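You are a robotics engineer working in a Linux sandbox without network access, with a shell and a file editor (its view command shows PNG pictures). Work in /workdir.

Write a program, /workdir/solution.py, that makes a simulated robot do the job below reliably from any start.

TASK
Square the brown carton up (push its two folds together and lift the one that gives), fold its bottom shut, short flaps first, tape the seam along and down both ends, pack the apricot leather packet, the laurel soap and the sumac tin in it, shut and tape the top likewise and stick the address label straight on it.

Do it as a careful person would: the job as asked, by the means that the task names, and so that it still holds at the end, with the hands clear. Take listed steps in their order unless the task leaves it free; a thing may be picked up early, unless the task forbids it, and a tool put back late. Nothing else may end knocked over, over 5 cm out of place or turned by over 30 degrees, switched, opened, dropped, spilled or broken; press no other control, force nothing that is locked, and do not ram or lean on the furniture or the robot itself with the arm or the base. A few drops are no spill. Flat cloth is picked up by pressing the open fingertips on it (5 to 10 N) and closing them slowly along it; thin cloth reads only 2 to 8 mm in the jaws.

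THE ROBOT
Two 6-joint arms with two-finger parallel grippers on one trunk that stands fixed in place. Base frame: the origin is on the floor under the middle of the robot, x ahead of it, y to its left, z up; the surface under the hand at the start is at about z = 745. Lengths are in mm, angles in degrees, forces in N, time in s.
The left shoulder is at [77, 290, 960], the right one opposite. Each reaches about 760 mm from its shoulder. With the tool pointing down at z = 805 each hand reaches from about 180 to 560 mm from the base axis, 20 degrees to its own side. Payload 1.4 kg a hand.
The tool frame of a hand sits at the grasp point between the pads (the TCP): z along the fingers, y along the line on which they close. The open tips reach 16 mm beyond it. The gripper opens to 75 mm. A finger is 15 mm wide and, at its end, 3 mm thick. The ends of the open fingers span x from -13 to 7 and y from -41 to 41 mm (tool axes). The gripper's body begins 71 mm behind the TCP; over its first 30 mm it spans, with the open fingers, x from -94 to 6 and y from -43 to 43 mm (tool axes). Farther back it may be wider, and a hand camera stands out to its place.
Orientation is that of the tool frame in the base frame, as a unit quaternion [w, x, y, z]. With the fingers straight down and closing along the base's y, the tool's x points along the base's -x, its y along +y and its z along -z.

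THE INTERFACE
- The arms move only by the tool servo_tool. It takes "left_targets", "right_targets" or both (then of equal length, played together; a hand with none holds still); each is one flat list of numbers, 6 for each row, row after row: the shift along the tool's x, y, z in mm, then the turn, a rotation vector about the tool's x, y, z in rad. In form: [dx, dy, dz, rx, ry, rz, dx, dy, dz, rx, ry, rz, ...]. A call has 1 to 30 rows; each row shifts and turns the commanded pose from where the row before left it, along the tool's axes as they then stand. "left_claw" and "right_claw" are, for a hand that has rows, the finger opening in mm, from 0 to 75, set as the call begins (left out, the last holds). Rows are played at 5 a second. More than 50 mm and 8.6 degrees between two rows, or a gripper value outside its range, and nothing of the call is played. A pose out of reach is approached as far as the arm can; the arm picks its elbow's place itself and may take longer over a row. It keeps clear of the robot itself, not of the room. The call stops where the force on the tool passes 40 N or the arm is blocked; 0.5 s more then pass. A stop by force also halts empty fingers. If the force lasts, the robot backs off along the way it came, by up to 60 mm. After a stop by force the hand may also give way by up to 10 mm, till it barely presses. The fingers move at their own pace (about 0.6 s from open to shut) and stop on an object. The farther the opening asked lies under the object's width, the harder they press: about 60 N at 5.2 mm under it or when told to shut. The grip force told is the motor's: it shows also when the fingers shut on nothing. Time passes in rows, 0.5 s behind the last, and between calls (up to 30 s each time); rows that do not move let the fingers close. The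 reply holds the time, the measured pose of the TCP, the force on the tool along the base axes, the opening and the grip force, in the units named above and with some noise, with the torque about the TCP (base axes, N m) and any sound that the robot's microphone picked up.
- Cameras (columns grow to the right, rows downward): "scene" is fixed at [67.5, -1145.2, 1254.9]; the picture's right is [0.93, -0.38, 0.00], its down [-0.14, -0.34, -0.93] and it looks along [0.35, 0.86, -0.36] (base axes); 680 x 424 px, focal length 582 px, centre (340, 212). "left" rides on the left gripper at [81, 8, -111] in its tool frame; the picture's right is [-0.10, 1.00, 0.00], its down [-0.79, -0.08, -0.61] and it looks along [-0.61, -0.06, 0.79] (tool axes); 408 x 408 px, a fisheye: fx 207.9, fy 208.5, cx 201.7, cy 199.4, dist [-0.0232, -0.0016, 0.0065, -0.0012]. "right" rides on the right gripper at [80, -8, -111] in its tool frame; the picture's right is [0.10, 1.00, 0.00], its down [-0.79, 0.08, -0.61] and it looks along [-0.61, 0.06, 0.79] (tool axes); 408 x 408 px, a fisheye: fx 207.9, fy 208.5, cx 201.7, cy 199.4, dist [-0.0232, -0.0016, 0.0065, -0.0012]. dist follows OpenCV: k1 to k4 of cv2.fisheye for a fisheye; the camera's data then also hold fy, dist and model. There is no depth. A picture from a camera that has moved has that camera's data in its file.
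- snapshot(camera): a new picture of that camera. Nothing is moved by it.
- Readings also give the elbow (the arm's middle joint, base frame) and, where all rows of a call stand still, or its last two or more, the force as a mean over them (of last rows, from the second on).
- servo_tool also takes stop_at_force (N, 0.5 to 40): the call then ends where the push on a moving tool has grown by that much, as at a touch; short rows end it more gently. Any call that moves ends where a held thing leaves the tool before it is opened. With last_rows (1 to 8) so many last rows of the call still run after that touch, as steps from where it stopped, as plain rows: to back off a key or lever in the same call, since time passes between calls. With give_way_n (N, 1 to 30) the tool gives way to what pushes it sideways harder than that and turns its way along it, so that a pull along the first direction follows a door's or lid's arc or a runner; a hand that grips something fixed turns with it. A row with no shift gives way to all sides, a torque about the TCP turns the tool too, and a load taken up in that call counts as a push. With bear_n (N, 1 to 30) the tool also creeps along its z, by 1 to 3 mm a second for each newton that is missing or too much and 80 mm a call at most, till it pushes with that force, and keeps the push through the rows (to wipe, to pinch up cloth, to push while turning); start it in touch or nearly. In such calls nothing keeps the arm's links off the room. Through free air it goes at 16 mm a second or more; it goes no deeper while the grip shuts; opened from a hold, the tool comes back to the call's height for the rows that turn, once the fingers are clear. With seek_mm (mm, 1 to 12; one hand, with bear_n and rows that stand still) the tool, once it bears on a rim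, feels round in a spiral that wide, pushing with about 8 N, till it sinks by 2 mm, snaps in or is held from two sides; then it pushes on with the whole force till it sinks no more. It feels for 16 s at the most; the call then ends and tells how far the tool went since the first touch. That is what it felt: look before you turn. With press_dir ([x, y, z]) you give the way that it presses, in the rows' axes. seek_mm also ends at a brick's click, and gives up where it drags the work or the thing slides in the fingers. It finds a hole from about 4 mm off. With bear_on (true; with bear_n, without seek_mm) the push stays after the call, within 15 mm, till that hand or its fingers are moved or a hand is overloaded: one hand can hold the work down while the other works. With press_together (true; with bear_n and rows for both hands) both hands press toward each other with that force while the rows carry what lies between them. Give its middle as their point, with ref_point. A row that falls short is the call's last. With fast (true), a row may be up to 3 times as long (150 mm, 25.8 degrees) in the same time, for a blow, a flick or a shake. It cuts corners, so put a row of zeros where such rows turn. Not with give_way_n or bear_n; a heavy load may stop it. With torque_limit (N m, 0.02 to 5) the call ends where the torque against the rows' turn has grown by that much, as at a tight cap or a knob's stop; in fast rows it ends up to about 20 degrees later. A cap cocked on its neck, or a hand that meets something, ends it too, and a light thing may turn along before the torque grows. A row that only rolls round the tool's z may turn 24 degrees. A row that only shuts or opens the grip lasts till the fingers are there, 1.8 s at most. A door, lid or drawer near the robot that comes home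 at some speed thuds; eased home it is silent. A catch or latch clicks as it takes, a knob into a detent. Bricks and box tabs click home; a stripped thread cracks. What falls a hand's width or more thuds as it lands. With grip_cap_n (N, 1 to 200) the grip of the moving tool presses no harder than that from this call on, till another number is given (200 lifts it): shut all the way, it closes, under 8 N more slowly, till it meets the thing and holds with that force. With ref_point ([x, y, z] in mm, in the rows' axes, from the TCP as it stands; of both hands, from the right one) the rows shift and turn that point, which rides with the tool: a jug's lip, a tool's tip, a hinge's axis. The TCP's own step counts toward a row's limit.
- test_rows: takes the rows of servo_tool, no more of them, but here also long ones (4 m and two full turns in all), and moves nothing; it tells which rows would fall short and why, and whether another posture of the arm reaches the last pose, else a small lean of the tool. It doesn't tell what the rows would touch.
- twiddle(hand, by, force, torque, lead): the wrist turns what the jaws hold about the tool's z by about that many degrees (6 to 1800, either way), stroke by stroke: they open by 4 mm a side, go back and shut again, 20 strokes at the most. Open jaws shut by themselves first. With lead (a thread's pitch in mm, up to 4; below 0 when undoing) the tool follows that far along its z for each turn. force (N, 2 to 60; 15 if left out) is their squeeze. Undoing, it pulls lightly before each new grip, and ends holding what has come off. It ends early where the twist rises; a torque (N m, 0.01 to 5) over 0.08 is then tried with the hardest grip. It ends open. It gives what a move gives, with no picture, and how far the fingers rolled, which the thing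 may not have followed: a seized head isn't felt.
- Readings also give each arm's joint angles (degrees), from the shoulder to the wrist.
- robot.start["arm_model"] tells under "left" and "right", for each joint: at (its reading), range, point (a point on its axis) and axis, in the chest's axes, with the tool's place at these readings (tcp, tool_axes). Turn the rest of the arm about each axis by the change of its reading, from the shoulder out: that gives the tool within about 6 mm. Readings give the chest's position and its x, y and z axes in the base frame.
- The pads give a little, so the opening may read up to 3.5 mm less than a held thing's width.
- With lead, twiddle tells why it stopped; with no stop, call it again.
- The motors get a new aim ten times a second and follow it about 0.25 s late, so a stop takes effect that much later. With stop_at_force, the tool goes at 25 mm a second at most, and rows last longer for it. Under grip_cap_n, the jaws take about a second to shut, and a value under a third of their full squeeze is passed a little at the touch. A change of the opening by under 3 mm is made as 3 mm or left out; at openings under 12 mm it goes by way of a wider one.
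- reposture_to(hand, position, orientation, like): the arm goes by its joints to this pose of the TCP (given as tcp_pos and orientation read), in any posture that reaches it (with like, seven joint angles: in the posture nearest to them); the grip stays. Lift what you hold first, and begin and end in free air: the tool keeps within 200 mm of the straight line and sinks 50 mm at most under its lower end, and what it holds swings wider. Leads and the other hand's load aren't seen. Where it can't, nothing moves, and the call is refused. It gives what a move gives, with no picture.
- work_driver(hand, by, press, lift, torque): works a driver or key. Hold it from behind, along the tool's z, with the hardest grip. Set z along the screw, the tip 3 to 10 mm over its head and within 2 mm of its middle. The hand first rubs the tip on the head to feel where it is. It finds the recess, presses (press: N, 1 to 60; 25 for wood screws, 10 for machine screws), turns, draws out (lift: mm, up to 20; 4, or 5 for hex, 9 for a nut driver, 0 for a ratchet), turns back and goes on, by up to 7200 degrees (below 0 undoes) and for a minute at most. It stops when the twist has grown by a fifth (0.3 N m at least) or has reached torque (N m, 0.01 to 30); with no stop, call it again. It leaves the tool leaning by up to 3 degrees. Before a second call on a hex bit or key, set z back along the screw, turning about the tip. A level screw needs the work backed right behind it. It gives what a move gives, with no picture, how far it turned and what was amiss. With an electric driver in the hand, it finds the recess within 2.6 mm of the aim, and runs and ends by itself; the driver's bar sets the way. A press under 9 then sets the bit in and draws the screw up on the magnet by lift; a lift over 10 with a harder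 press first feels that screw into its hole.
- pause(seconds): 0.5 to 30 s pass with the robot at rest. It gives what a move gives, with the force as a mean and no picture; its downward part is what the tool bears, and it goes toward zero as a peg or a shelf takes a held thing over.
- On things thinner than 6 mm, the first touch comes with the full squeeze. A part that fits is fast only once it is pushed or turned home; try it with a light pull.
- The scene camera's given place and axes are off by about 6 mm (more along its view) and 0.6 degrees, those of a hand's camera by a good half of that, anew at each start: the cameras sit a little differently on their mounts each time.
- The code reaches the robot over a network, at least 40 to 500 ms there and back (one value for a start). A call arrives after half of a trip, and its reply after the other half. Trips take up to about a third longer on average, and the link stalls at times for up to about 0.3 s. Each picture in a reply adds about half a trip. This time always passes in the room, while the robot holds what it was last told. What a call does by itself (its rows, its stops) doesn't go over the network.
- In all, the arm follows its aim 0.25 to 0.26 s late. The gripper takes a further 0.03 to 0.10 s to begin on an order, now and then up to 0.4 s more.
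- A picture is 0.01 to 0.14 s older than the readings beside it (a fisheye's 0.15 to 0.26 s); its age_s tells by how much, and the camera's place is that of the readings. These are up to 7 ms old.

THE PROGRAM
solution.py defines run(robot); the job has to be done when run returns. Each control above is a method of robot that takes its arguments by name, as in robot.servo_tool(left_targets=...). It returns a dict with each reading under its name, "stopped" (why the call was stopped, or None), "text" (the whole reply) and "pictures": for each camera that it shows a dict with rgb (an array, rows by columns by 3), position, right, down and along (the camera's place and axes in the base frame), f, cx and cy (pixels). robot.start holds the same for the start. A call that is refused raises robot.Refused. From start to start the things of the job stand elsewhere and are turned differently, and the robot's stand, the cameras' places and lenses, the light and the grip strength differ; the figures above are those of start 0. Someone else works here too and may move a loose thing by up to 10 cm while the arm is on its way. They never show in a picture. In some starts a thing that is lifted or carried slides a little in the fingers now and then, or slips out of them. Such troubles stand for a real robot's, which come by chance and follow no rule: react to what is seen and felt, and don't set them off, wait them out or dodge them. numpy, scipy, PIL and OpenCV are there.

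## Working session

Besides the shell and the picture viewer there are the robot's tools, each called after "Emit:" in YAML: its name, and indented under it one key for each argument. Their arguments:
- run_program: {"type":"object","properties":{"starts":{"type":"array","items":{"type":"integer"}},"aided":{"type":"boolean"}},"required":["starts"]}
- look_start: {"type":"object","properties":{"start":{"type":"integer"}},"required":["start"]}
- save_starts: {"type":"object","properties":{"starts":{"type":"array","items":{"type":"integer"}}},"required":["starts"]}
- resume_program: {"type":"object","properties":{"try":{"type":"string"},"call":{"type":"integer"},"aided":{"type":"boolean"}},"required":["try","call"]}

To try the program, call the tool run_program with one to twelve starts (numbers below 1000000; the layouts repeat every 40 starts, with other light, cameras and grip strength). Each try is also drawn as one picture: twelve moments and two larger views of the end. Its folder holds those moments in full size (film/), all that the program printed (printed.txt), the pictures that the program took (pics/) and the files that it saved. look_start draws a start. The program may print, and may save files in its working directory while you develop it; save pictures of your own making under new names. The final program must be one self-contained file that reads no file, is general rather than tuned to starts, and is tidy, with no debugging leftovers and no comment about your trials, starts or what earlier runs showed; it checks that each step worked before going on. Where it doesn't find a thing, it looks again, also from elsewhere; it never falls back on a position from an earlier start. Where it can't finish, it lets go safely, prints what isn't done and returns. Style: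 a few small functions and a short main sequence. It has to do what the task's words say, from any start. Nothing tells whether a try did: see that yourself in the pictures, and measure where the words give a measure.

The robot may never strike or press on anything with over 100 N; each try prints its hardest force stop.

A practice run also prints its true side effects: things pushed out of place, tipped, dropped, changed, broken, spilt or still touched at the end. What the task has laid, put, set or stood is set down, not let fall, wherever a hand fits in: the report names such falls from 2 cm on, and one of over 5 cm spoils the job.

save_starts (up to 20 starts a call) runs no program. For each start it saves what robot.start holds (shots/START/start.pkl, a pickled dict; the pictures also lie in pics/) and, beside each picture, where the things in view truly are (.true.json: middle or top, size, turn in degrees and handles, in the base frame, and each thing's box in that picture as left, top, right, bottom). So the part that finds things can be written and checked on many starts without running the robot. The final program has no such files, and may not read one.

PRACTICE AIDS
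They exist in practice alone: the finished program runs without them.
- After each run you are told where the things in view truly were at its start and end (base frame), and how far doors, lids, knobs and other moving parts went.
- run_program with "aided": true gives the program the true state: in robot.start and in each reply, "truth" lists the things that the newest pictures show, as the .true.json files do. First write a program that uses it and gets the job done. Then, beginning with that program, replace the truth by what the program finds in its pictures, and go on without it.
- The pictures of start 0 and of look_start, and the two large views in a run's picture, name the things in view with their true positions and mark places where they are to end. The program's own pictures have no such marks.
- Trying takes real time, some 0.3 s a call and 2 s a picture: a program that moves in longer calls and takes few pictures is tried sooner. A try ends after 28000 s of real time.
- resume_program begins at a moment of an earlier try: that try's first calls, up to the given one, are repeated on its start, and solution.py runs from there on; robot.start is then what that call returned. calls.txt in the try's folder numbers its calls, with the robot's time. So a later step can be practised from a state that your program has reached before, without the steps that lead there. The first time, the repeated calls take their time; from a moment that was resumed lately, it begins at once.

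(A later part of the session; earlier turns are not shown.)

```bash
cd /workdir; cat src/a_core.py
```

```text
"""Erects a flat carton, tapes its bottom, packs it, tapes its top and labels it."""
import contextlib
import functools
import itertools
import re

import cv2
import numpy as np
from scipy.optimize import least_squares
from scipy.spatial.transform import Rotation

SIDES = ("left", "right")
TABLE = 745.0
UP = np.array([0.0, 0.0, 1.0])
DOWN = np.diag([-1.0, 1.0, -1.0])
REST = [-12, 5, 95, 62, 90, 0]


class Trouble(Exception):
    """A step did not work."""


class Dropped(Trouble):
    """What a hand held has slipped out of it."""


# ---------------------------------------------------------------- geometry

def unit(v):
    v = np.asarray(v, float)
    return v / np.linalg.norm(v)


def turn(axis, degrees):
    return cv2.Rodrigues(unit(axis) * np.radians(degrees))[0]


def rx(degrees):
    return turn([1, 0, 0], degrees)


def ry(degrees):
    return turn([0, 1, 0], degrees)


def rz(degrees):
    return turn([0, 0, 1], degrees)


def pose(p=(0, 0, 0), R=np.eye(3)):
    T = np.eye(4)
    T[:3, :3], T[:3, 3] = R, p
    return T


def inv(T):
    return pose(-T[:3, :3].T @ T[:3, 3], T[:3, :3].T)


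def at(T, points):
    return np.asarray(points, float) @ T[:3, :3].T + T[:3, 3]


def shifted(T, by):
    return pose(T[:3, 3] + by, T[:3, :3])


def rotvec(R):
    return Rotation.from_matrix(R).as_rotvec()


def nudged(T, x):
    """T turned by x[:3] (degrees) and shifted by x[3:], both in its own axes."""
    return T @ pose(x[3:6], cv2.Rodrigues(np.radians(x[:3]))[0])


def blend(A, B, s):
    spin = cv2.Rodrigues(s * rotvec(A[:3, :3].T @ B[:3, :3]))[0]
    return pose(A[:3, 3] + s * (B[:3, 3] - A[:3, 3]), A[:3, :3] @ spin)


def gap(A, B):
    """Distance (mm) and angle (degrees) between two poses."""
    return np.linalg.norm(A[:3, 3] - B[:3, 3]), np.degrees(np.linalg.norm(rotvec(A[:3, :3].T @ B[:3, :3])))


def axes(z, x):
    """The rotation with this z axis, and its x axis as near to x as can be."""
    z = unit(z)
    x = unit(np.asarray(x, float) - z * np.dot(z, x))
    return np.column_stack([x, np.cross(z, x), z])


def heading(v):
    return np.degrees(np.arctan2(v[1], v[0]))


def wrap(degrees, period=360):
    return (degrees + period / 2) % period - period / 2


def block(T, *size):
    """An obstacle: the pose of its middle and its half sizes."""
    return T, np.array(size) / 2


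def hand(bearing, tilt, roll=0):
    """A hand that points down, is rolled, and is then tilted to point toward the bearing."""
    return rz(bearing) @ ry(-tilt) @ rz(roll) @ DOWN


def tilt_for(side, p):
    """How far a hand has to be tilted to reach a place near the table with some ease."""
    return np.interp(np.linalg.norm(p[:2] - [60, 300 if side == "left" else -300]), [440, 620], [5, 38])


def tip(p, R, x=-1.0, y=0.0):
    """The pose of a hand whose fingertips are at p."""
    return pose(np.asarray(p, float) - R @ [x, y, 16], R)


def back(T, distance):
    return T @ pose([0, 0, -distance])


def other(side):
    return SIDES[side == "left"]


# ---------------------------------------------------------------- arms

class Arm:
    """Kinematics of one arm, with the difference between its motors and its links."""

    JOINTS = [0, 1, 3, 4, 5, 6]
    FLEX = np.array([0, 0.055, 0.055, 0.27, 0.44, 0])  # degrees per N m
    PLAY = np.array([0, 0, 0, 0.09, 0.08, 0])
    LAG = np.array([0.12, 0.04, 0.02, 0.02, 0.04, 0.05])  # of the links behind the motors
    GIVE = np.degrees(1 / np.array([80, 80, 80, 10, 10, 10]))  # of the motors, in degrees per N m
    DRAG = np.array([0.12, 0.4, 0.25, 0.25, 0.25, 0.18])  # by how many degrees friction holds each joint back
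    FINGER = [(-1, 0, 10, 6), (-6, 1, -4, 10), (-10, 2, -22, 13), (-30, 3, -24, 11), (-15, 8, -46, 18),
              (-50, 4, -46, 15)]

    def __init__(self, start, side):
        model = start["arm_model"][side]
        self.side = side
        self.zero, self.range, self.point, self.axis = (
            np.array(model[key], float)[self.JOINTS] for key in ("at", "range", "point", "axis"))
        self.axis /= np.linalg.norm(self.axis, axis=1, keepdims=True)
        self.twist = np.zeros((6, 4, 4))
        self.twist[:, :3, :3] = np.cross(np.eye(3), self.axis[:, None])
        self.twist[:, :3, 3] = np.cross(self.point, self.axis)
        self.tool = pose(model["tcp"], axes(model["tool_axes"][2], model["tool_axes"][0]))
        self.chest = pose(start["chest position"], axes(start["chest axes"][2], start["chest axes"][0]))
        self.offset = np.zeros(6)
        self.mount = np.zeros(6)
        self.rise = 0.0
        self.tint = np.zeros(3)
        self.carry()
        self.reread(start)

    def carry(self, thing=None, weight=0.0, centre=(0, 0, 0), contact=(0, 0, 0), load=()):
        """Tells what the hand holds: its weight, and in the tool's axes its centre, pushing point and spheres."""
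        self.thing, self.weight, self.centre, self.contact, self.load = thing, weight, centre, contact, list(load)

    def chain(self, q):
        """The tool's pose, and a point and the direction of every joint's axis; q may hold many postures."""
        angles = np.radians(q - self.zero)[..., None, None]
        links = np.eye(4) + np.sin(angles) * self.twist + (1 - np.cos(angles)) * (self.twist @ self.twist)
        frames = [self.chest @ links[..., 0, :, :]]
        for i in range(1, 6):
            frames.append(frames[-1] @ links[..., i, :, :])
        frames = np.stack(frames, -3)
        points = (frames[..., :3, :3] @ self.point[..., None])[..., 0] + frames[..., :3, 3]
        return frames[..., 5, :, :] @ self.tool, points, (frames[..., :3, :3] @ self.axis[..., None])[..., 0]

    def balls(self, q):
        """Centres and radii of spheres that cover the hand, what it holds and the arm."""
        F, p, dirs = self.chain(np.atleast_2d(q))
        hand = [(81, 8 if self.side == "left" else -8, -111, 23), (20, 0, -118, 10), (45, 0, -116, 10)]
        hand += [(-44, 0, z, 32) for z in (-100, -130, -166)]
        hand += [(x, y, -72, 24) for x in (-18, -45, -73) for y in (-21, 21)]
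        hand += [(x, k * (self.width / 2 + y), z, r) for k in (-1, 1) for x, y, z, r in self.FINGER]
        hand = np.array(hand + self.load)
        centres = [hand[:, :3] @ F[:, :3, :3].transpose(0, 2, 1) + F[:, None, :3, 3], p[:, 4:5] + 10 * dirs[:, 4:5],
                   np.linspace(p[:, 3], p[:, 2], 7, axis=1), np.linspace(p[:, 2], p[:, 1], 6, axis=1)[:, :4]]
        return np.concatenate(centres, 1), np.r_[hand[:, 3], 36, 38, [35] * 6, [43] * 4]

    def hull(self, q):
        """Like balls, with the corners and motor housings that the servo keeps clear of the other arm."""
        (F, p, dirs), (centres, radii) = self.chain(np.atleast_2d(q)), self.balls(q)
        corners = np.array(list(itertools.product((-10, -85), (-35, 35), (-61, -97))))
        bow = np.cross(p[:, 3] - p[:, 2], dirs[:, 2]) / 4.5
        more = [corners @ F[:, :3, :3].transpose(0, 2, 1) + F[:, None, :3, 3], p[:, 3:4], (p[:, 3:4] + p[:, 4:5]) / 2,
                p[:, 4:5] + [[-28], [30]] * dirs[:, 4:5], np.linspace(p[:, 3], p[:, 2] + bow, 6, axis=1)[:, 1:]]
        return np.concatenate([centres, *more], 1), np.r_[radii, [10] * 8, 54, 42, 43, 43, [47] * 5]

    def fk(self, q):
        return self.chain(q)[0]

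    def limits(self):
        return (self.range + self.offset[:, None] + [2.5, -2.5]).T

    def ik(self, T, q):
        """Joint angles for the pose, starting from q, and by how much they miss it."""
        low, high = self.limits()
        for _ in range(40):
            F, points, dirs = self.chain(q)
            miss = np.r_[T[:3, 3] - F[:3, 3], 200 * cv2.Rodrigues(T[:3, :3] @ F[:3, :3].T)[0].ravel()]
            if np.linalg.norm(miss) < 0.1:
                break
            J = np.vstack([np.cross(dirs, F[:3, 3] - points).T, 200 * dirs.T])
            step = np.degrees(np.linalg.solve(J.T @ J + 20 * np.eye(6), J.T @ miss))
            q, before = np.clip(q + step * min(1, 25 / np.abs(step).max()), low, high), q
            if np.abs(q - before).max() < 0.003:
                break
        return q, np.linalg.norm(miss)

    def reach(self, T):
        """Like ik, from the present posture or else from one of some usual ones."""
        best = self.ik(T, self.q)
        for roll in (0.0, 90.0, -90.0):
            if best[1] > 3:
                best = min(best, self.ik(T, np.array([20, 10, 90, 50, 90, roll])), key=lambda pair: pair[1])
        return best

    def sag(self, q):
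        """How far the links bend under their own weight, in degrees at each joint."""
        F, p, dirs = self.chain(q)
        centres = np.array([(p[1] + p[2]) / 2, (p[2] + p[3]) / 2, p[4], p[5], at(F, [-44, 0, -100])])
        weights = np.outer([1.5, 1.0, 0.45, 0.4, 0.6], -9.81e-3 * UP)
        torque = np.array([np.cross(centres[max(j - 1, 0):] - p[j], weights[max(j - 1, 0):]).sum(0) @ dirs[j]
                           for j in range(6)])
        return self.FLEX * torque + self.PLAY * np.tanh(torque / 0.08)

    def read(self, reply):
        w, x, y, z = reply[self.side + "_orientation"]
        self.told = pose(reply[self.side + "_tcp_pos"] + self.rise * UP, Rotation.from_quat([x, y, z, w]).as_matrix())
        self.motors = np.array(reply[self.side + "_joint angles"], float)[self.JOINTS]
        self.force = np.array(reply.get(self.side + "_mean force", reply[self.side + "_wrist_force"]), float)
        self.width = reply[self.side + "_grip_width"]

    def reread(self, reply):
        """Takes the measured pose as the commanded one, as the robot does after a stop."""
        self.read(reply)
        self.sent, self.aim, self.push, self.sense = self.told, self.motors, np.zeros(3), np.zeros(6)
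        self.rebase()

    def lift(self, by):
        """Raises the frame in which true poses are told."""
        self.rise += by
        self.chest, self.told, self.sent = (shifted(T, by * UP) for T in (self.chest, self.told, self.sent))
        self.rebase()

    def rebase(self):
        self.q = self.links() + self.offset
        self.goal = self.true()

    def strain(self):
        """The torque that each motor gives beyond the arm's own weight and friction."""
        return (self.aim - self.motors - self.sense * self.DRAG) / self.GIVE

    def links(self):
        return self.motors + self.sag(self.motors) - self.FLEX * self.strain() - self.LAG * self.sense

    def true(self):
        """Where the tool really is."""
        return self.fk(self.links() + self.offset) @ inv(self.fk(self.motors)) @ self.told

    def felt(self):
        """The force that the hand exerts, from how far its motors lag."""
        F, points, dirs = self.chain(self.links() + self.offset)
        torque = self.strain() - np.cross(dirs, at(F, self.centre) - points) @ (self.weight * UP) / 1000
        trust = self.GIVE / self.DRAG
        levers = np.cross(dirs, at(F, self.contact) - points) / 1000
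        return np.linalg.lstsq(levers * trust[:, None], torque * trust, rcond=None)[0]

    def bearing(self, p):
        """The direction in which a place lies from this arm's shoulder."""
        return heading(np.asarray(p)[:2] - self.point[0, :2])

    def aim_for(self, row):
        """The motors' aim for a row: the links' angles, the tool's push and the way each joint is turning."""
        q, push, sense = np.split(row, [6, 9])
        F, points, dirs = self.chain(q)
        torque = sum(np.cross(dirs, at(F, point) - points) @ force / 1000
                     for point, force in ((self.contact, push), (self.centre, self.weight * UP)))
        return q - self.offset - self.sag(q) + torque * (self.GIVE + self.FLEX) + sense * (self.DRAG + self.LAG)

    def order(self, row):
        return self.fk(self.aim_for(row))

    def row(self):
        return np.r_[self.q, self.push, self.sense]


class Robot:
    """Moves the hands through true poses."""

    def __init__(self, robot):
        self.robot = robot
        self.arm = {side: Arm(robot.start, side) for side in SIDES}
        self.reply = robot.start
        self.known, self.heard, self.tries = {"maybe": []}, "", 0
        self.room = {"table": [block(pose([600, 0, TABLE - 100]), 1000, 2000, 200)],
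                     "trunk": [block(pose([0, 0, 785]), 330, 1000, 200)]}

    def spaces(self, points, without=()):
        """The distance of each point from the nearest thing in the room."""
        T, half = map(np.array, zip(*[b for name, parts in self.room.items() if name not in without for b in parts]))
        out = np.abs((points.reshape(-1, 3) - T[:, None, :3, 3]) @ T[:, :3, :3]) - half[:, None]
        apart = np.linalg.norm(np.maximum(out, 0), axis=-1) + np.minimum(out.max(-1), 0)
        return apart.min(0).reshape(points.shape[:-1])

    def apart(self, side, q):
        """For each posture, the least room between this arm and the other."""
        (centres, radii), arm = self.arm[side].hull(q), self.arm[other(side)]
        others, widths = arm.hull(arm.q)
        return (np.linalg.norm(centres[:, :, None] - others[0], axis=-1) - radii[:, None] - widths).min((1, 2)) - 5

    def clearance(self, side, q, without=()):
        """For each posture, the least room between this arm and the things or the other arm."""
        centres, radii = self.arm[side].balls(q)
        room = (self.spaces(centres, without) - radii).min(1)
        return room if other(side) in without else np.minimum(room, self.apart(side, q))

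    def ease(self, side, poses, without=()):
        """How well the hand gets through the poses: its least room in mm, less where joints near their limits."""
        arm, rows = self.arm[side], []
        for T in poses:
            q, miss = arm.ik(T, rows[-1]) if rows else arm.reach(T)
            if miss > 3:
                return -40 - miss
            rows.append(q)
        low, high = arm.limits()
        low[2] = 14
        return min(self.clearance(side, np.array(rows), without).min(), 3 * np.minimum(rows - low, high - rows).min())

    def choose(self, side, ways, without=(), enough=20, least=0):
        """The first of the ways (lists of poses) that has room enough, else the one with the most."""
        best = (least, None)
        for way in ways:
            best = max(best, (self.ease(side, way, without), way), key=lambda pair: pair[0])
            if best[0] >= enough:
                break
        if best[1] is None:
            raise Trouble(f"the {side} hand has no room to work")
        return best[1]

    def route(self, side, end, margin):
        """Postures that lead the arm to the end posture, clear of everything."""
        arm, rng = self.arm[side], np.random.default_rng(0)
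        s = np.linspace(0, 1, 41)
        ends = self.clearance(side, np.array([arm.q, end])) - 1
        need = np.minimum(margin, np.minimum(ends[0] + 60 * s, ends[1] + 60 * (1 - s)))
        waves = np.sin(np.outer(s, [1, 2, 3]) * np.pi)
        best, bends, (low, high) = (np.inf, None, None), np.zeros((3, 6)), arm.limits()
        low[1:3] = np.min([[-22, 30], arm.q[1:3], end[1:3]], axis=0)
        spare = np.minimum(3 * waves[:, :1], 1) * (3 + arm.weight * np.array([0, 0, 0, 2, 2, 1]))
        for n in range(1500):
            trial = bends + min(n, 1) * rng.normal(0, rng.choice([2, 6, 16]), (3, 6)) / [[1], [2], [3]]
            way = np.clip(np.linspace(arm.q, end, 41) + waves @ trial, low + spare, high - spare)
            lack = np.maximum(need - self.clearance(side, way), 0)
            cost = lack.sum() + 0.3 * np.linalg.norm(np.diff(way, axis=0), axis=1).sum()
            if cost < best[0]:
                best, bends = (cost, lack.max(), way), trial
            if best[1] < 1 or best[1] < 5 and n > 200:
                break
        if best[1] > margin / 2:
            raise Trouble(f"the {side} hand finds no free way to {arm.fk(end)[:3, 3].round()}")
        count = int(np.abs(np.diff(best[2], axis=0)).max() * 40 / 7) + 2
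        return [np.array([np.interp(t, s, joint) for joint in best[2].T]) for t in np.linspace(0, 1, count)[1:]]

    def go(self, side, to, claw=None, hold=0):
        """Brings one hand through free air to a pose or a posture."""
        if claw is not None and abs(claw - self.arm[side].width) > 3:
            self.grip(side, claw, 3)
        for margin in (22, 30, 38):
            way = self.route(side, self.posture(side, to), margin)
            if self.play({side: way + way[-1:] * hold}, {}):
                return self.resync(side)
        raise Trouble(f"the {side} hand was stopped on its way")

    def resync(self, side):
        """Rows are relative, and what the servo clips off one is lost; this names the hand's pose outright."""
        arm = self.arm[side]
        if gap(arm.true(), arm.goal)[0] > 4.5 + 2 * arm.weight:
            x, y, z, w = Rotation.from_matrix(arm.sent[:3, :3]).as_quat()
            with contextlib.suppress(self.robot.Refused):
                arm.read(self.robot.reposture_to(hand=side, position=(arm.sent[:3, 3] - arm.rise * UP).tolist(),
                                                 orientation=[w, x, y, z], like=np.insert(arm.aim, 2, 0).tolist()))

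    def meet(self, left, right, claws=(None, None)):
        """Brings both hands to their poses, one after the other; the right one makes way first if it has to."""
        if self.apart("left", np.linspace(self.arm["left"].q, self.posture("left", left), 9)[1:]).min() < 30:
            self.go("right", REST)
        self.go("left", left, claws[0])
        self.go("right", right, claws[1])

    def move(self, left=None, right=None, speed=150, spin=38, hold=0, **options):
        """Moves along straight lines through the poses; tells whether it got to the end."""
        ways = {s: w if isinstance(w, list) else [w] for s, w in zip(SIDES, (left, right)) if w is not None}
        now = {s: self.arm[s].goal for s in ways}
        rows = {s: [] for s in ways}
        for i in range(max(map(len, ways.values()))):
            to = {s: w[min(i, len(w) - 1)] for s, w in ways.items()}
            n = int(np.ceil(max(5 * max(np.divide(gap(now[s], to[s]), (speed, spin))) for s in ways) - 0.01)) or 1
            for s in ways:
                rows[s] += [blend(now[s], to[s], (k + 1) / n) for k in range(n)]
            now = to
        slack = 80 if "stop_at_force" in options else 12
        return self.play({s: self.solve(s, r + r[-1:] * hold, slack) for s, r in rows.items()}, options)

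    def solve(self, side, poses, slack):
        arm, rows = self.arm[side], []
        q = arm.q
        for T in poses:
            q, miss = arm.ik(T, q)
            if miss > slack:
                raise Trouble(f"the {side} hand cannot reach {T[:3, 3].round()}")
            rows.append(q)
        return rows

    def swing(self, left=None, right=None, hold=0, **options):
        """Moves through free air by the joints, to poses or to joint angles."""
        ends = {s: self.posture(s, w) for s, w in zip(SIDES, (left, right)) if w is not None}
        n = int(max(np.abs(q - self.arm[s].q).max() for s, q in ends.items()) / 8) + 1
        return self.play({s: list(np.linspace(self.arm[s].q, q, n + 1)[1:]) + [q] * hold for s, q in ends.items()},
                         options)

    def posture(self, side, T):
        q, miss = self.arm[side].reach(T) if np.ndim(T) == 2 else (np.array(T, float), 0)
        if miss > 3:
            raise Trouble(f"the {side} hand cannot reach {T[:3, 3].round()}")
        return q

    def play(self, rows, options):
        """Sends rows of joint angles, split into steps and calls that the servo accepts."""
        steps = {s: [] for s in rows}
        last = {s: (self.arm[s].row(), self.arm[s].sent) for s in rows}
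        for s, angles in rows.items():
            arm = self.arm[s]
            pushes = np.linspace(arm.push, options.pop(s + "_push", arm.push), len(angles) + 1)
            senses = [arm.sense]
            for step in np.diff([arm.q, *angles], axis=0):
                senses.append(np.clip(senses[-1] + step / 0.12, -1, 1))
            rows[s] = np.hstack([angles, pushes[1:], senses[1:]])
        for row in zip(*rows.values()):
            ends = {s: (r, self.arm[s].order(r)) for s, r in zip(rows, row)}
            n = int(max(max(np.divide(gap(last[s][1], ends[s][1]), (46, 8))) for s in rows)) + 1
            for s in rows:
                between = np.linspace(last[s][0], ends[s][0], n + 1)[1:-1]
                steps[s] += [(r, self.arm[s].order(r)) for r in between] + [ends[s]]
            last = ends
        count = len(next(iter(steps.values())))
        return all(self.send({s: steps[s][first:first + 30] for s in rows}, options) for first in range(0, count, 30))

    def send(self, steps, options):
        call = dict(options)
        for side, part in steps.items():
            poses = [self.arm[side].sent] + [T for _, T in part]
            call[side + "_targets"] = [float(v) for A, B in zip(poses, poses[1:]) for D in [inv(A) @ B]
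                                       for v in (*D[:3, 3], *rotvec(D[:3, :3]))]
        self.reply = reply = self.robot.servo_tool(**call)
        self.heard += " ".join(re.findall(r"heard:.*", reply["text"]))
        short = re.findall(r"(\w+) hand out of reach[^\n]*?\(row (\d+):[^\n]*?short by ([\d.]+) mm", reply["text"])
        for side, arm in self.arm.items():
            arm.read(reply)
            if reply["stopped"]:
                arm.reread(reply)
            elif side in steps:
                k = int(short[0][1]) - 1 if short else len(steps[side]) - 1
                before = steps[side][k - 1] if k else (arm.row(), arm.sent)
                row, T = steps[side][k]
                lost = sum(float(mm) for hand, _, mm in short if hand == side) / (gap(before[1], T)[0] + 1e-6)
                row, arm.sent = row + min(lost, 1) * (before[0] - row), blend(T, before[1], min(lost, 1))
                arm.q, arm.push, arm.sense = np.split(row, [6, 9])
                arm.goal, arm.aim = arm.fk(arm.q), arm.aim_for(row)
        for side in re.findall(r"(left|right) hand\): the held thing left", reply["stopped"] or ""):
            self.arm[side].carry()
            raise Dropped(f"what the {side} hand held has slipped out")
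        if reply["stopped"] and "stop_at_force" not in options:
            raise Trouble("a hand has met something")
        return not (reply["stopped"] or short)

    def grip(self, side, width, rows=4, **options):
        self.move(**{side: self.arm[side].goal, side + "_claw": float(width)}, hold=rows - 1, **options)
        return self.arm[side].width

    def settle(self, side, T, within=1.5):
        """Moves to the pose in free air and makes up for the joints' friction."""
        arm = self.arm[side]
        self.move(**{side: T})
        for _ in range(2):
            off, tilt = gap(arm.true(), T)
            if off > within or tilt > 1:
                self.move(**{side: arm.goal @ inv(arm.true()) @ T})

    def look(self, name):
        picture = self.robot.snapshot(camera=name)["pictures"][name]
        return View(picture, self.arm.get(name), self.arm.values())


# ---------------------------------------------------------------- cameras

class View:
    """A picture with its camera; a hand's camera follows the arm's calibration."""

    def __init__(self, picture, arm, arms):
        self.rgb = np.ascontiguousarray(picture["rgb"])
        self.f = np.array([picture["f"], picture.get("fy", picture["f"])])
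        self.c = np.array([picture["cx"], picture["cy"]])
        self.k = np.r_[picture["dist"][::-1], 1] if picture.get("model") == "fisheye" else None
        self.T = pose(picture["position"], axes(picture["along"], picture["right"]))
        self.arm, self.balls = arm, [a.balls(a.links() + a.offset) for a in arms if a is not arm]
        self.covered = []
        if arm:
            self.q, self.opening = arm.links(), arm.width
            self.on_tool = inv(arm.fk(arm.motors)) @ shifted(self.T, arm.rise * UP)
            self.place()

    def place(self):
        self.hand = self.arm.fk(self.q + self.arm.offset)
        self.T = nudged(self.hand @ self.on_tool, self.arm.mount)

    def pixels(self, points):
        X = (np.asarray(points, float) - self.T[:3, 3]) @ self.T[:3, :3]
        if self.k is None:
            return X[..., :2] / np.maximum(X[..., 2:], 1e-3) * self.f + self.c
        r = np.linalg.norm(X[..., :2], axis=-1, keepdims=True) + 1e-9
        angle = np.minimum(np.arctan2(r, X[..., 2:]), 1.5)
        return X[..., :2] / r * angle * np.polyval(self.k, angle ** 2) * self.f + self.c

    def bearings(self, uv):
        """Unit rays in the camera's own axes."""
        m = (np.asarray(uv, float) - self.c) / self.f
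        r = np.linalg.norm(m, axis=-1, keepdims=True) + 1e-9
        angle = np.arctan(r) if self.k is None else r
        for _ in range(0 if self.k is None else 5):
            angle = r / np.polyval(self.k, angle ** 2)
        return np.concatenate([m / r * np.sin(angle), np.cos(angle)], -1)

    def on_level(self, uv, z):
        ray = self.bearings(uv) @ self.T[:3, :3].T
        return self.T[:3, 3] + ray * (z - self.T[2, 3]) / np.minimum(ray[..., 2:], -1e-3)

    def clear(self):
        """1 where the picture shows the room rather than the hand or the lens's rim."""
        mask = cv2.fillPoly(np.ones(self.rgb.shape[:2], np.uint8), self.covered, 0)
        for centres, radii in self.balls:
            far = np.linalg.norm(centres[0] - self.T[:3, 3], axis=1)
            for uv, r in zip(self.pixels(centres[0]), 1.1 * self.f[0] * radii / far):
                cv2.circle(mask, np.clip(uv, -999, 1999).astype(int).tolist(), int(r) + 1, 0, -1)
        if self.arm:
            rows, cols = np.indices(mask.shape)
            mask[np.hypot(cols - self.c[0], rows - self.c[1]) > 212] = 0
            y = self.opening / 2
            parts = [[(x, s * w, z) for x, z, thick in ((9, 18, 6), (-15, 18, 6), (10, -66, 34), (-96, -66, 30))
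                      for w in (y - 3, y + thick)] for s in (-1, 1)]
            parts.append([(x, w, z) for x in (12, -96) for w in (-48, 48) for z in (-60, -100)])
            parts.append([(x, w, z) for x in (-6, -80) for w in (-34, 34) for z in (-90, -200)])
            for corners in map(np.array, parts):
                cloud = np.linspace(corners[:, None], corners[None], 5).reshape(-1, 3)
                cv2.fillConvexPoly(mask, cv2.convexHull(self.pixels(at(self.hand, cloud)).astype(np.int32)), 0)
        return mask


# ---------------------------------------------------------------- calibration

def matched_rays(views):
    """Features seen in two views: the views' indices and the ray in each."""
    sift, found = cv2.SIFT_create(contrastThreshold=0.012, enable_precise_upscale=True), []
    for view in views:
        mask = cv2.erode(view.clear(), np.ones((9, 9), np.uint8))
        keys, d = sift.detectAndCompute(cv2.cvtColor(view.rgb, cv2.COLOR_RGB2GRAY), mask)
        small = np.array([key.size < 9 for key in keys])
        found.append((view.bearings([key.pt for key in keys])[small], np.sqrt(d / d.sum(1, keepdims=True))[small]))
    out = []
    for i, (a, da) in enumerate(found):
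        for j, (b, db) in enumerate(found[:i]):
            dist = np.sqrt(np.maximum(2 - 2 * da @ db.T, 0))
            k, two = dist.argmin(1), np.partition(dist, 1, axis=1)[:, :2]
            normal = np.cross(unit(views[j].T[:3, 3] - views[i].T[:3, 3]), a @ views[i].T[:3, :3].T)
            good = (two[:, 0] < 0.75 * two[:, 1]) & (dist.argmin(0)[k] == np.arange(len(k)))
            good &= np.abs((normal * (b[k] @ views[j].T[:3, :3].T)).sum(1)) < 0.25
            out += [(i, j, a[m], b[k[m]]) for m in np.flatnonzero(good)]
    return [np.array(column) for column in zip(*out)]


def calibrate(arms, views):
    """Fits the joints' offsets and the cameras' mounts so that the views agree with each other."""
    i, j, a, b = matched_rays(views)
    spread = np.tile([0.6, 0.3, 0.4, 1.5, 1.5, 4, 0.3, 0.3, 0.3, 3, 3, 6], 2)

    def misfit(x):
        for arm, values in zip(arms, (x * spread).reshape(2, 2, 6)):
            arm.offset, arm.mount = values
        for view in views:
            view.place()
        T = np.array([view.T for view in views])
        ra, rb = np.einsum("nij,nj->ni", T[i, :3, :3], a), np.einsum("nij,nj->ni", T[j, :3, :3], b)
        na, nb = (np.cross(T[j, :3, 3] - T[i, :3, 3], r) for r in (ra, rb))
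        return 208 * (na * rb).sum(1) / np.sqrt((na ** 2).sum(1) + (nb ** 2).sum(1))

    x = np.zeros(24)
    for scale in (12, 6, 3, 2, 1, 1, 0.6, 0.6, 0.6):
        r = misfit(x)
        J = np.column_stack([(misfit(x + 1e-3 * e) - r) / 1e-3 for e in np.eye(24)])
        step = np.zeros(24)
        for _ in range(6):
            w = 1 / (1 + ((r + J @ step) / scale) ** 2) / (3 * scale) ** 2
            step = -np.linalg.solve(J.T * w @ J + np.eye(24), J.T * w @ r + x)
        x += step
    agreeing = np.count_nonzero(np.abs(misfit(x)) < 1)
    for arm in arms:
        arm.rebase()
    return agreeing
```

```bash
cd /workdir; cat src/h_tape.py; cat src/m_main.py
```

```text
# ---------------------------------------------------------------- taping

ROLLER = np.array([103, -59, 34.0])
GUN_BALLS = [(0, 0, 34, 56), (103, -59, 22, 13), (103, -59, 46, 13), (70, -35, 12, 22), (70, -35, 45, 20),
             *[(x, -27.5, 32, 20) for x in (-90, -120, -150, -172)]]
HOLD = 22
GUN_GRIP = tip([-72, -27.5, 12], ry(-40) @ DOWN)
TOP_GRIPS = [tip([-78, -27.5, 12], ry(lean) @ rz(about) @ DOWN) for lean in (0, -10, 10, 20) for about in (180, 0)]


def hold_gun(bot, held):
    """Notes how the gun lies in the right hand."""
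    bot.known["held"] = held
    balls = [(*at(held, ball[:3]), ball[3]) for ball in GUN_BALLS]
    bot.arm["right"].carry("gun", 4.0, at(held, [-10, -10, 30]), at(held, ROLLER), balls)


def rolling(bot, x, z, angle):
    """The right hand's pose with the gun's roller at this place over the seam and its nose down by the angle."""
    return bot.known["box"] @ pose([x, 0, z], ry(angle) @ rx(90)) @ pose(-ROLLER) @ inv(bot.known["held"])


def handle_rim(view):
    """The outline of the gun's red handle, whose end fills the middle of the right camera's picture."""
    red = cv2.morphologyEx(np.uint8(shades(view)[..., 0] > 0.4), cv2.MORPH_OPEN, np.ones((5, 5)))
    rims = [rim for rim in cv2.findContours(red, cv2.RETR_EXTERNAL, cv2.CHAIN_APPROX_NONE)[0] if len(rim) > 250]
    if not rims or view.opening < 15:
        raise Trouble("the tape gun is not in the hand")
    return max(rims, key=cv2.contourArea)


def check_gun(bot):
    """Measures how far the gun has turned (degrees) and slid (mm) in the fingers; returns the picture too."""
    def slid(x):
        return pose(R=ry(x[0] - 1)) @ held @ pose([x[1] - 1, 0, 0])

    def misfit(x):
        return [cv2.pointPolygonTest(rim, uv, True) for uv in view.pixels(at(view.hand @ slid(x), points)).tolist()]

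    view, (held, points), x = bot.look("right"), bot.known["gripped"], np.ones(2)
    rim = handle_rim(view)
    view.covered = [cv2.convexHull(rim)]
    for scale in (20, 2):
        x = least_squares(misfit, x, loss="cauchy", f_scale=scale, diff_step=0.05).x
    dbg("slid", x - 1)
    hold_gun(bot, slid(x))
    return np.abs(x - 1), view


def grip_gun(bot, grip):
    bot.go("right", shifted(grip, 60 * UP), 50)
    bot.settle("right", shifted(grip, 35 * UP))
    bot.move(right=grip, speed=50, hold=2)
    if not 17 < bot.grip("right", 0, 7) < 27:
        raise Trouble("the tape gun's handle is not between the fingers")


def lay_gun(bot, G):
    """Lowers the gun to this place and lets go of it."""
    down = G @ inv(bot.known["held"])
    bot.move(right=shifted(down, 15 * UP), speed=50, hold=2)
    bot.move(right=shifted(down, 2 * UP), speed=20, hold=1)
    bot.arm["right"].carry()
    note(bot, "gun", G)
    bot.move(right=down, hold=3)
    bot.grip("right", 50)
    bot.move(right=shifted(down, 70 * UP), speed=80)


def gun_ease(bot, G):
    """How well the hand can take the gun up for work while the carton stands at either of its places."""
    bot.room["places"] = [part for B in PLACES.values() for part in panels(B, [90, 90, 50, 50], [0] * 4)]
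    ease = bot.ease("right", [shifted(G @ GUN_GRIP, z * UP) for z in (70, 0)], ("gun", "gun tray", "table", "left"))
    del bot.room["places"]
    return ease


def gun_places(bot, G):
    """Places on the tray where the gun has room and can be taken up for work; the least turned come first."""
    def room(T):
        inside = half - np.abs(at(inv(tray) @ T, balls[:5, :3])[:, :2]) - balls[:5, 3:]
        free = bot.spaces(at(T, balls[:, :3]), ("gun", "gun tray", "table", "trunk")) - balls[:, 3]
        return min(inside.min(), free.min())

    tray, half, balls = bot.known["gun tray"], np.divide(TRAYS["gun tray"][3], 2), np.array(GUN_BALLS)
    for angle in sorted(range(-40, 81, 10), key=lambda angle: abs(wrap(angle - heading(G[:3, 0])))):
        places = [pose(at(tray, [x, y, 0]), rz(angle)) for x in range(-110, 111, 10) for y in range(-70, 71, 10)]
        places = sorted((T for T in places if T[1, 3] > bot.known["edge"] + 20 and room(T) > 10), key=room)
        yield from itertools.islice((T for T in places[::-1] if gun_ease(bot, T) > 20), 6)


def shift_gun(bot, places):
    """Takes the lying gun from above, and lays it down at the first of the places that the hand gets it to."""
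    def ways():
        for to, grip in ((to, grip) for to in places for grip in TOP_GRIPS):
            swing = [shifted(blend(G, to, s), 55 * UP) @ grip for s in np.linspace(0, 1, 7)]
            yield [swing[0], G @ grip, *swing, to @ grip]

    G = bot.known["gun"]
    _, grip, *swing, end = bot.choose("right", ways(), ("gun", "gun tray", "table"), enough=15)
    grip_gun(bot, grip)
    hold_gun(bot, inv(grip) @ G)
    bot.known["rack"] = end @ inv(grip) @ G
    del bot.room["gun"]
    bot.move(right=swing, speed=60, spin=25)
    snap(bot, "turned")
    lay_gun(bot, bot.known["rack"])
    see(bot, "right", "gun")


def rack_gun(bot):
    """Looks at the gun, and turns it on its tray if the hand could not take it up for work as it lies."""
    bot.go("left", REST)
    bot.grip("right", 50)
    G = see(bot, "right", "gun")
    if "held" not in bot.known:
        bot.known["gun home"] = bot.known["rack"] = G
    if gun_ease(bot, G) < 0:
        shift_gun(bot, gun_places(bot, G))


def lift_gun(bot):
    rack_gun(bot)
    G = bot.known["gun"]
    grip_gun(bot, G @ GUN_GRIP)
    view = bot.look("right")
    eye, held = inv(G) @ view.T, inv(view.hand) @ G
    rays = view.bearings(handle_rim(view)[::6, 0]) @ eye[:3, :3].T
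    bot.known["gripped"] = held, rays * (-182 - eye[0, 3]) / rays[:, :1] + eye[:3, 3]
    hold_gun(bot, held)
    del bot.room["gun"]
    bot.move(right=shifted(G @ GUN_GRIP, 90 * UP), speed=60)
    bot.go("right", shifted(rolling(bot, 60, 50, 50), -170 * bot.known["box"][:3, 1]), hold=2)


def take_gun(bot):
    """Takes the gun by its handle and stands it up; takes it anew if it turns in the fingers."""
    for n in range(5):
        try:
            lift_gun(bot)
            if (check_gun(bot)[0] < [2 + n, 3.5 + n]).all():
                return
            put_gun(bot)
        except Dropped as trouble:
            print(trouble)
            note(bot, "gun", pose(at(bot.arm["right"].true(), bot.known["held"][:3, 3]), bot.known["gun"][:3, :3]))
    raise Trouble("the tape gun keeps slipping in the fingers")


def put_gun(bot):
    """Lays the gun back on its tray."""
    if bot.arm["right"].thing == "gun":
        bot.go("right", shifted(bot.known["rack"] @ inv(bot.known["held"]), 70 * UP), hold=2)
        with contextlib.suppress(Trouble):
            check_gun(bot)
        lay_gun(bot, bot.known["rack"])


def return_gun(bot):
    """Sees to it that the gun lies as it was found."""
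    if "held" not in bot.known:
        return
    home = bot.known["gun home"]
    bot.grip("right", 50)
    for n in range(4):
        G = see(bot, "right", "gun")
        far, askew = gap(G, home)
        if far < 20 and askew < 12:
            return
        in_two_steps = bot.tries and n == 0 and askew > 90
        shift_gun(bot, [blend(G, home, 0.25) if in_two_steps else home])
    raise Trouble("the tape gun does not get back to its place")


def hold_down(bot, x, bearing, tilt, steps):
    """Presses on the top with the left hand's open fingertips, one on each long flap."""
    def on(z):
        return tip(at(B, [x, 0, z]), B[:3, :3] @ hand(bearing, tilt), x=4)

    B = bot.known["box"]
    bot.go("left", on(steps[0][0] + 25), 75)
    bot.arm["left"].carry(contact=(4, 0, 16))
    for z, force in steps:
        bot.move(left=on(z), left_push=-force * UP, speed=30, hold=1)
    note_box(bot, B, SHUT)


def lift_off(bot):
    left = bot.arm["left"]
    bot.move(left=left.goal, left_push=0 * UP, hold=1)
    bot.move(left=[shifted(left.goal, bot.known["box"][:3, :3] @ by) for by in ([-10, 10, 14], [-20, 140, 35])], speed=80)
    left.carry()


def roll(bot, x, z, angle, along=0, up=0, tries=1):
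    """Leads the roller to a place over the seam with this push, and tells where it got to."""
    B, left, right, off = bot.known["box"], bot.arm["left"], bot.arm["right"], np.zeros(3)
    brace = dict(left=left.goal, left_push=B[:3, :3] @ [-0.4 * along, 0, -HOLD]) if left.push.any() else {}
    for _ in range(tries):
        aim = shifted(rolling(bot, x, z, angle), B[:3, :3] @ [-off[0], bot.known["aside"], -off[2]])
        if not bot.move(right=aim, right_push=B[:3, :3] @ [along, 0, up], speed=30, spin=15, hold=2, **brace):
            raise Trouble("the tape gun is stuck")
        got = at(inv(B) @ right.true(), right.contact)
        bot.known["aside"] = np.clip(bot.known["aside"] - 0.7 * got[1], -25, 25)
        off = (got - [x, 0, z]) * [along == 0, 0, up == 0] * 0.8
        dbg(bot.robot.n, np.array([x, z, angle]), got, right.felt() @ B[:3, :3])
    return got


def lay_tape(bot, where, way):
    """Presses the roller along the way, and again harder unless the tape is heard to come off its roll."""
    bot.heard = ""
    for harder in (1, 1.4):
        for x, z, angle, along, up in way:
            got = roll(bot, x, z, angle, harder * along, harder * up, 2 if up == 0 else 1)
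            if np.abs(got - [x, 0, z]).max() > 22:
                raise Trouble(f"the roller has lost {where}")
        if "rip" in bot.heard:
            return
    raise Trouble(f"no tape is laid on {where}")


def see_seam(bot):
    """Measures the carton from the hand that holds the gun, so that the arm's errors drop out."""
    def model(x):
        return panels(moved(B, x), SHUT, bot.known["lower"], bot.known["corner"])

    B = bot.known["box"]
    x, quality = fit([check_gun(bot)[1]], model, (7, 7, 1.5, 5))
    if quality < 0.3:
        raise Trouble("the seam is not to be seen")
    note_box(bot, moved(B, x), SHUT)


def tape_far_end(bot):
    hold_down(bot, -78, -25, 31, ((100, 0), (86, 5), (74, 9), (63, 13), (60, HOLD)))
    bot.go("right", rolling(bot, 160, 10, 66), hold=3)
    see_seam(bot)
    roll(bot, 138, 4, 73, tries=2)
    end = roll(bot, 126, 4, 76, -2, tries=2)[0]
    lay_tape(bot, "the far end", [(end - 3, z, angle, -5.5, 0) for z, angle in ((4, 76), (26, 72), (46, 68))])
    snap(bot, "far")
    roll(bot, end, 52, 65, -1)
    roll(bot, end + 2, 76, 64)
    return end - 11.5


def tape_seam(bot, edge):
    for x in np.arange(edge - 12, edge - 40, -9):
        roll(bot, x, 80, 65, tries=2)
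        top = roll(bot, x, 71, 65, up=-2)[2]
        if top > 62:
            break
    lay_tape(bot, "the top", [(x, top, 65, -1, -7), (x - 28, top, 66, -1.5, -9)])
    lift_off(bot)
    check_gun(bot)
    lay_tape(bot, "the top", [(x, top, angle, -0.5, -7.5) for x, angle in ((40, 52), (-30, 48), (-101, 47))])
    return top - 11.5


def tape_near_end(bot, top):
    hold_down(bot, 35, -70, 45, ((63, 0), (60, HOLD)))
    roll(bot, -108, top + 12, 46, up=-2)
    for x in (-130, -140, -150):
        roll(bot, x, top + 10, 45)
        if roll(bot, x, top - 9, 44)[2] < top + 3:
            break
    end = roll(bot, -127, top - 9, 44, 1.5, tries=2)[0]
    lay_tape(bot, "the near end", [(end + 2, top - down, angle, 5.5, 0) for down, angle in ((9, 44), (28, 43), (46, 43))])
    return end


def cut_tape(bot, end, top):
    """Tips the blade onto the tape; if that does not part it, it parts as the gun is drawn away."""
    bot.heard = ""
    for out, angle in ((-2, 49), (0, 55), (4, 62), (8, 68)):
        if "snap" not in bot.heard:
            roll(bot, end - out, top - 44, angle, 4)
    snap(bot, "cut")
    roll(bot, end - 18, top - 40, 55)
    roll(bot, end - 18, top + 50, 50)
    roll(bot, end - 8, top + 95, 44)
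    lift_off(bot)


def tape(bot):
    """Rolls one strip up the far wall, along the seam and down the near wall, cuts it, and looks at it."""
    if not bot.known.get("rolled"):
        centre_box(bot)
        take_gun(bot)
        doubt(bot)
        bot.known["aside"] = 0
        top = tape_seam(bot, tape_far_end(bot))
        cut_tape(bot, tape_near_end(bot, top), top)
        bot.known["rolled"] = True
    put_gun(bot)
    views = see_box(bot, favour=0.035)
    bot.known["rolled"] = False
    seam = [plan_view([view], bot.known["box"] @ pose([0, 0, 59]), range(-100, 101, 5), (-6, 0, 6)) for view in views]
    covered = colours(np.array(seam))["orange"].max((0, 2))
    dbg("seam", covered.round(1), bot.known["upper"])
    if covered.mean() < 0.9 or bot.known["upper"][2:].min() < 80:
        raise Trouble("the tape does not hold the seam")


# ---------------------------------------------------------------- the job

STEPS = {
    "looking over the table": (survey, make_room, rack_gun),
    "squaring the carton up": (hook_flap, lift_wall, push_folds, stand_up),
    "folding its bottom shut": (fold_short, fold_long),
    "taping its bottom": (tape,),
    "turning it over": (lay_on_end, set_upright),
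    "packing it": (pack,),
    "folding its top shut": (fold_short, fold_long),
    "taping its top": (tape,),
    "sticking the label on": (stick_label,),
}
TIDYING = {
    "clearing the trays' places": (put_gun, push_carton_aside),
    "putting the tape gun back": (return_gun,),
    "putting the trays back": (return_trays,),
}


def free_hand(bot, side):
    """Stops pushing, puts down what the hand holds (but for the label) and draws the hand back."""
    arm = bot.arm[side]
    bot.move(**{side: arm.true(), side + "_push": 0 * UP}, stop_at_force=40)
    if arm.thing == "gun":
        roller = at(arm.goal, arm.contact)
        out = shifted(arm.goal, 15 * unit(roller - bot.known.get("box", arm.goal)[:3, 3]))
        bot.move(right=[out, shifted(out, np.clip(TABLE + 270 - roller[2], 0, 150) * UP)], stop_at_force=40)
        return put_gun(bot)
    if arm.thing != "label":
        if arm.weight:
            bot.move(**{side: shifted(arm.goal, (TABLE + 20 - arm.goal[2, 3]) * UP)}, speed=25, stop_at_force=8)
        if arm.thing or 1.5 < arm.width < 30:
            bot.grip(side, min(arm.width + 20, 75), grip_cap_n=200)
        arm.carry()
    ways = ([shifted(back(arm.goal, out), up * UP)] for out, up in ((70, 0), (50, 50), (0, 70), (30, 0)))
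    bot.move(**{side: bot.choose(side, ways, least=-30)}, speed=50, stop_at_force=25)


def retreat(bot):
    for action in (free_hand, lambda bot, side: bot.go(side, REST)):
        for side in SIDES[::-1]:
            with contextlib.suppress(Trouble, bot.robot.Refused):
                action(bot, side)


def persist(bot, action):
    """Does one action, which checks its own result; after a failure, looks at the carton anew and tries again."""
    for bot.tries in range(4):
        try:
            if bot.tries and "corner" in bot.known:
                see_box(bot, bend=10) if "box" in bot.known else see_tube(bot)
            action(bot)
            return True
        except (Trouble, bot.robot.Refused) as trouble:
            print(f"{action.__name__}: {trouble}")
            dbg([f.name for f in traceback.extract_tb(trouble.__traceback__)][1:])
            snap(bot, "trouble")
            retreat(bot)
    return False


def run(robot):
    bot, missing = Robot(robot), []
    for name, actions in STEPS.items():
        if missing or not all(persist(bot, action) for action in actions):
            missing.append(name)
    missing += [name for name, actions in TIDYING.items() if not all(persist(bot, action) for action in actions)]
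    retreat(bot)
    print("Not done: " + "; ".join(missing) if missing else "Done.")
```

```bash
cd /workdir; for s in 75 51; do echo == $s; grep -n -i -E "tape|gun|met something" runs/085_start$s/dev.txt | head -50 | cut -c1-220; done; sed -n 300,316p runs/085_start75/calls.txt | cut -c1-250
```

```text
== 75
1:{'carton': [1.32, 0.49], 'soap': [1.1, 0.55], 'tin': [1.13, 0.5], 'packet': [0.97, 0.54], 'label': [0.99, 0.33], 'gun': [1.33, 0.51]}
5:      soap[ 579 -356  766]y93t0 B178 Bb0 Bt0 Fb0 Ft0 L2 Lb0 R2 Rb-0 acket[439 438 760]y-50t0 c tin[ 479 -356  763]y89t0 e gun[ 518 -227  779]y179t0 label[545 527 825]y-50t0
8:      soap[ 579 -357  766]y93t0 c tin[ 479 -357  763]y89t0 e gun[ 518 -228  779]y179t0
10:      soap[ 553 -422  766]y95t0 c tin[ 453 -426  763]y91t0 e gun[ 487 -295  779]y-179t0 eeder[570 548 787]y-50t0
12:gun tray [ 465.3 -346.4  744.1] -180.0 0.6
16:gun [ 433.3 -310.9  748.9] -180.0 1.39 0.6
18:     Lt0 e gun[ 370 -382  827]y61t4
19:gun [ 367.  -348.4  749.4] 60.0 1.44 0.61
20:checkpoint 2_rack_gun at call 79
22:     e gun[ 375 -380  779]y61t0
62:gun [ 367.2 -348.4  749.2] 60.0 1.44 0.59
64:TROUBLE tape: a hand has met something
65:['tape', 'take_gun', 'lift_gun', 'grip_gun', 'settle', 'move', 'play', '<genexpr>', '_spy_send', 'send']
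68:gun [ 367.  -348.4  750.3] 60.0 1.44 0.62
70:TROUBLE tape: a hand has met something
71:['tape', 'take_gun', 'lift_gun', 'grip_gun', 'settle', 'move', 'play', '<genexpr>', '_spy_send', 'send']
74:gun [ 367.  -348.5  749.5] 60.0 1.44 0.6
76:TROUBLE tape: a hand has met something
77:['tape', 'take_gun', 'lift_gun', 'grip_gun', 'settle', 'move', 'play', '<genexpr>', '_spy_send', 'send']
80:gun [ 366.9 -348.1  749.6] 60.0 1.44 0.61
82:TROUBLE tape: a hand has met something
83:['tape', 'take_gun', 'lift_gun', 'grip_gun', 'settle', 'move', 'play', '<genexpr>', '_spy_send', 'send']
85:TROUBLE GAVE UP tape
86:checkpoint 10_put_gun at call 398
92:gun [ 366.9 -348.4  749.7] 60.0 1.44 0.6
94:     e gun[ 484 -297  835]y-179t6
95:gun [ 422.1 -312.   749.4] -179.0 1.39 0.6
96:gun [ 424.2 -311.8  750. ] -179.0 1.34 0.6
97:checkpoint 12_return_gun at call 439
99:     e gun[ 475 -296  779]y-178t0
100:gun tray [ 465.2 -346.6  744.1] -180.0 0.58
103:      soap[ 553 -423  766]y95t0 c tin[ 452 -427  763]y91t0 e gun[ 475 -297  779]y-178t0
105:      soap[ 587 -353  766]y93t0 c tin[ 487 -353  763]y89t0 e gun[ 514 -225  779]y180t0
107:gun tray [ 510.5 -273.2  738.4] 178.0 0.68
110:     c tin[ 486 -354  763]y89t0 e gun[ 513 -225  779]y180t0
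== 51
1:{'carton': [1.33, 0.45], 'soap': [1.17, 0.58], 'tin': [1.08, 0.52], 'packet': [0.86, 0.51], 'label': [1.09, 0.5], 'gun': [1.35, 0.56]}
5:      soap[ 522 -385  766]y78t0 B178 Bb0 Bt0 Fb0 Ft0 L2 Lb0 R2 Rb-0 acket[543 440 760]y-94t0 c tin[ 425 -359  763]y74t0 e gun[ 495 -245  779]y164t0 label[680 429 825]y-94t0
10:      soap[ 542 -432  766]y92t0 c tin[ 442 -429  763]y88t0 e gun[ 484 -301  779]y178t0
12:     c tin[ 442 -430  763]y88t0 e gun[ 483 -302  779]y178t0
13:gun tray [ 464.  -345.4  738.4] 178.0 0.66
16:      soap[ 543 -430  766]y92t0 Rt-0 c tin[ 443 -429  763]y88t0 e gun[ 483 -301  779]y178t0
17:gun [ 429.8 -310.8  751.3] 178.0 1.31 0.6
19:     e gun[ 372 -385  830]y60t2 eeder[713 426 787]y-94t0
20:gun [ 362.8 -350.9  751. ] 60.0 1.43 0.61
21:checkpoint 2_rack_gun at call 79
23:     e gun[ 374 -386  779]y60t0
65:gun [ 362.4 -351.7  750.4] 60.0 1.43 0.59
81:     Bb90 Bt1 C[ 415 -145  877]y13t90 Fb90 e gun[ 516  -48 1077]y11t90
116:     C[ 415 -145  876]y13t90 e gun[ 224 -113 1027]y16t92
123:checkpoint 9_tape at call 404
125:     Bt0 C[ 415 -146  876]y13t90 e gun[ 371 -388  779]y59t0
181:gun [ 361.  -353.1  750.6] 59.0 1.42 0.62
188:TROUBLE tape: a hand has met something
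189:['tape', 'tape_far_end', 'roll', 'move', 'play', '<genexpr>', '_spy_send', 'send']
191:     B92 Bt85 Ft83 R88 e gun[584 -47 955]y6t88
196:gun [ 361.5 -348.8  750.6] 59.0 1.42 0.61
201:TROUBLE tape: a hand has met something
202:['tape', 'tape_far_end', 'roll', 'move', 'play', '<genexpr>', '_spy_send', 'send']
204:     Bt90 Ft90 e gun[580 -38 949]y8t88
207:gun [ 361.6 -349.6  750.4] 59.0 1.43 0.61
224:     e gun[ 555  -36 1001]y20t91
259:     e gun[ 269 -114  947]y19t91
266:checkpoint 15_tape at call 838
268:     L88 e gun[ 372 -384  779]y59t0
284:checkpoint 17_put_gun at call 900
290:gun [ 362.6 -349.6  750.6] 59.0 1.44 0.61
292:     e gun[ 483 -299  836]y178t3
293:gun [ 421.9 -308.7  749.9] 178.0 1.39 0.61
294:gun [ 424.6 -308.6  751.2] 178.0 1.33 0.6
295:checkpoint 19_return_gun at call 938
297:     e gun[ 478 -298  779]y178t0
298:gun tray [ 463.8 -345.6  737.4] 178.0 0.65
302:     e gun[ 497 -255  779]y175t0
304:     e gun[ 498 -249  779]y173t0
305:gun tray [ 468.1 -289.   738.9] 164.0 0.61
312:a hand has met something
300 627.0 s servo_tool
301 627.0 s snapshot
302 631.9 s servo_tool
303 632.0 s snapshot
304 639.3 s servo_tool
305 640.9 s servo_tool
306 644.7 s servo_tool
307 644.8 s snapshot
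308 648.0 s servo_tool
309 648.1 s snapshot
310 654.1 s servo_tool
311 654.9 s reposture_to
312 655.7 s servo_tool
313 656.7 s servo_tool
314 656.8 s snapshot
315 657.6 s servo_tool
316 661.2 s servo_tool
```

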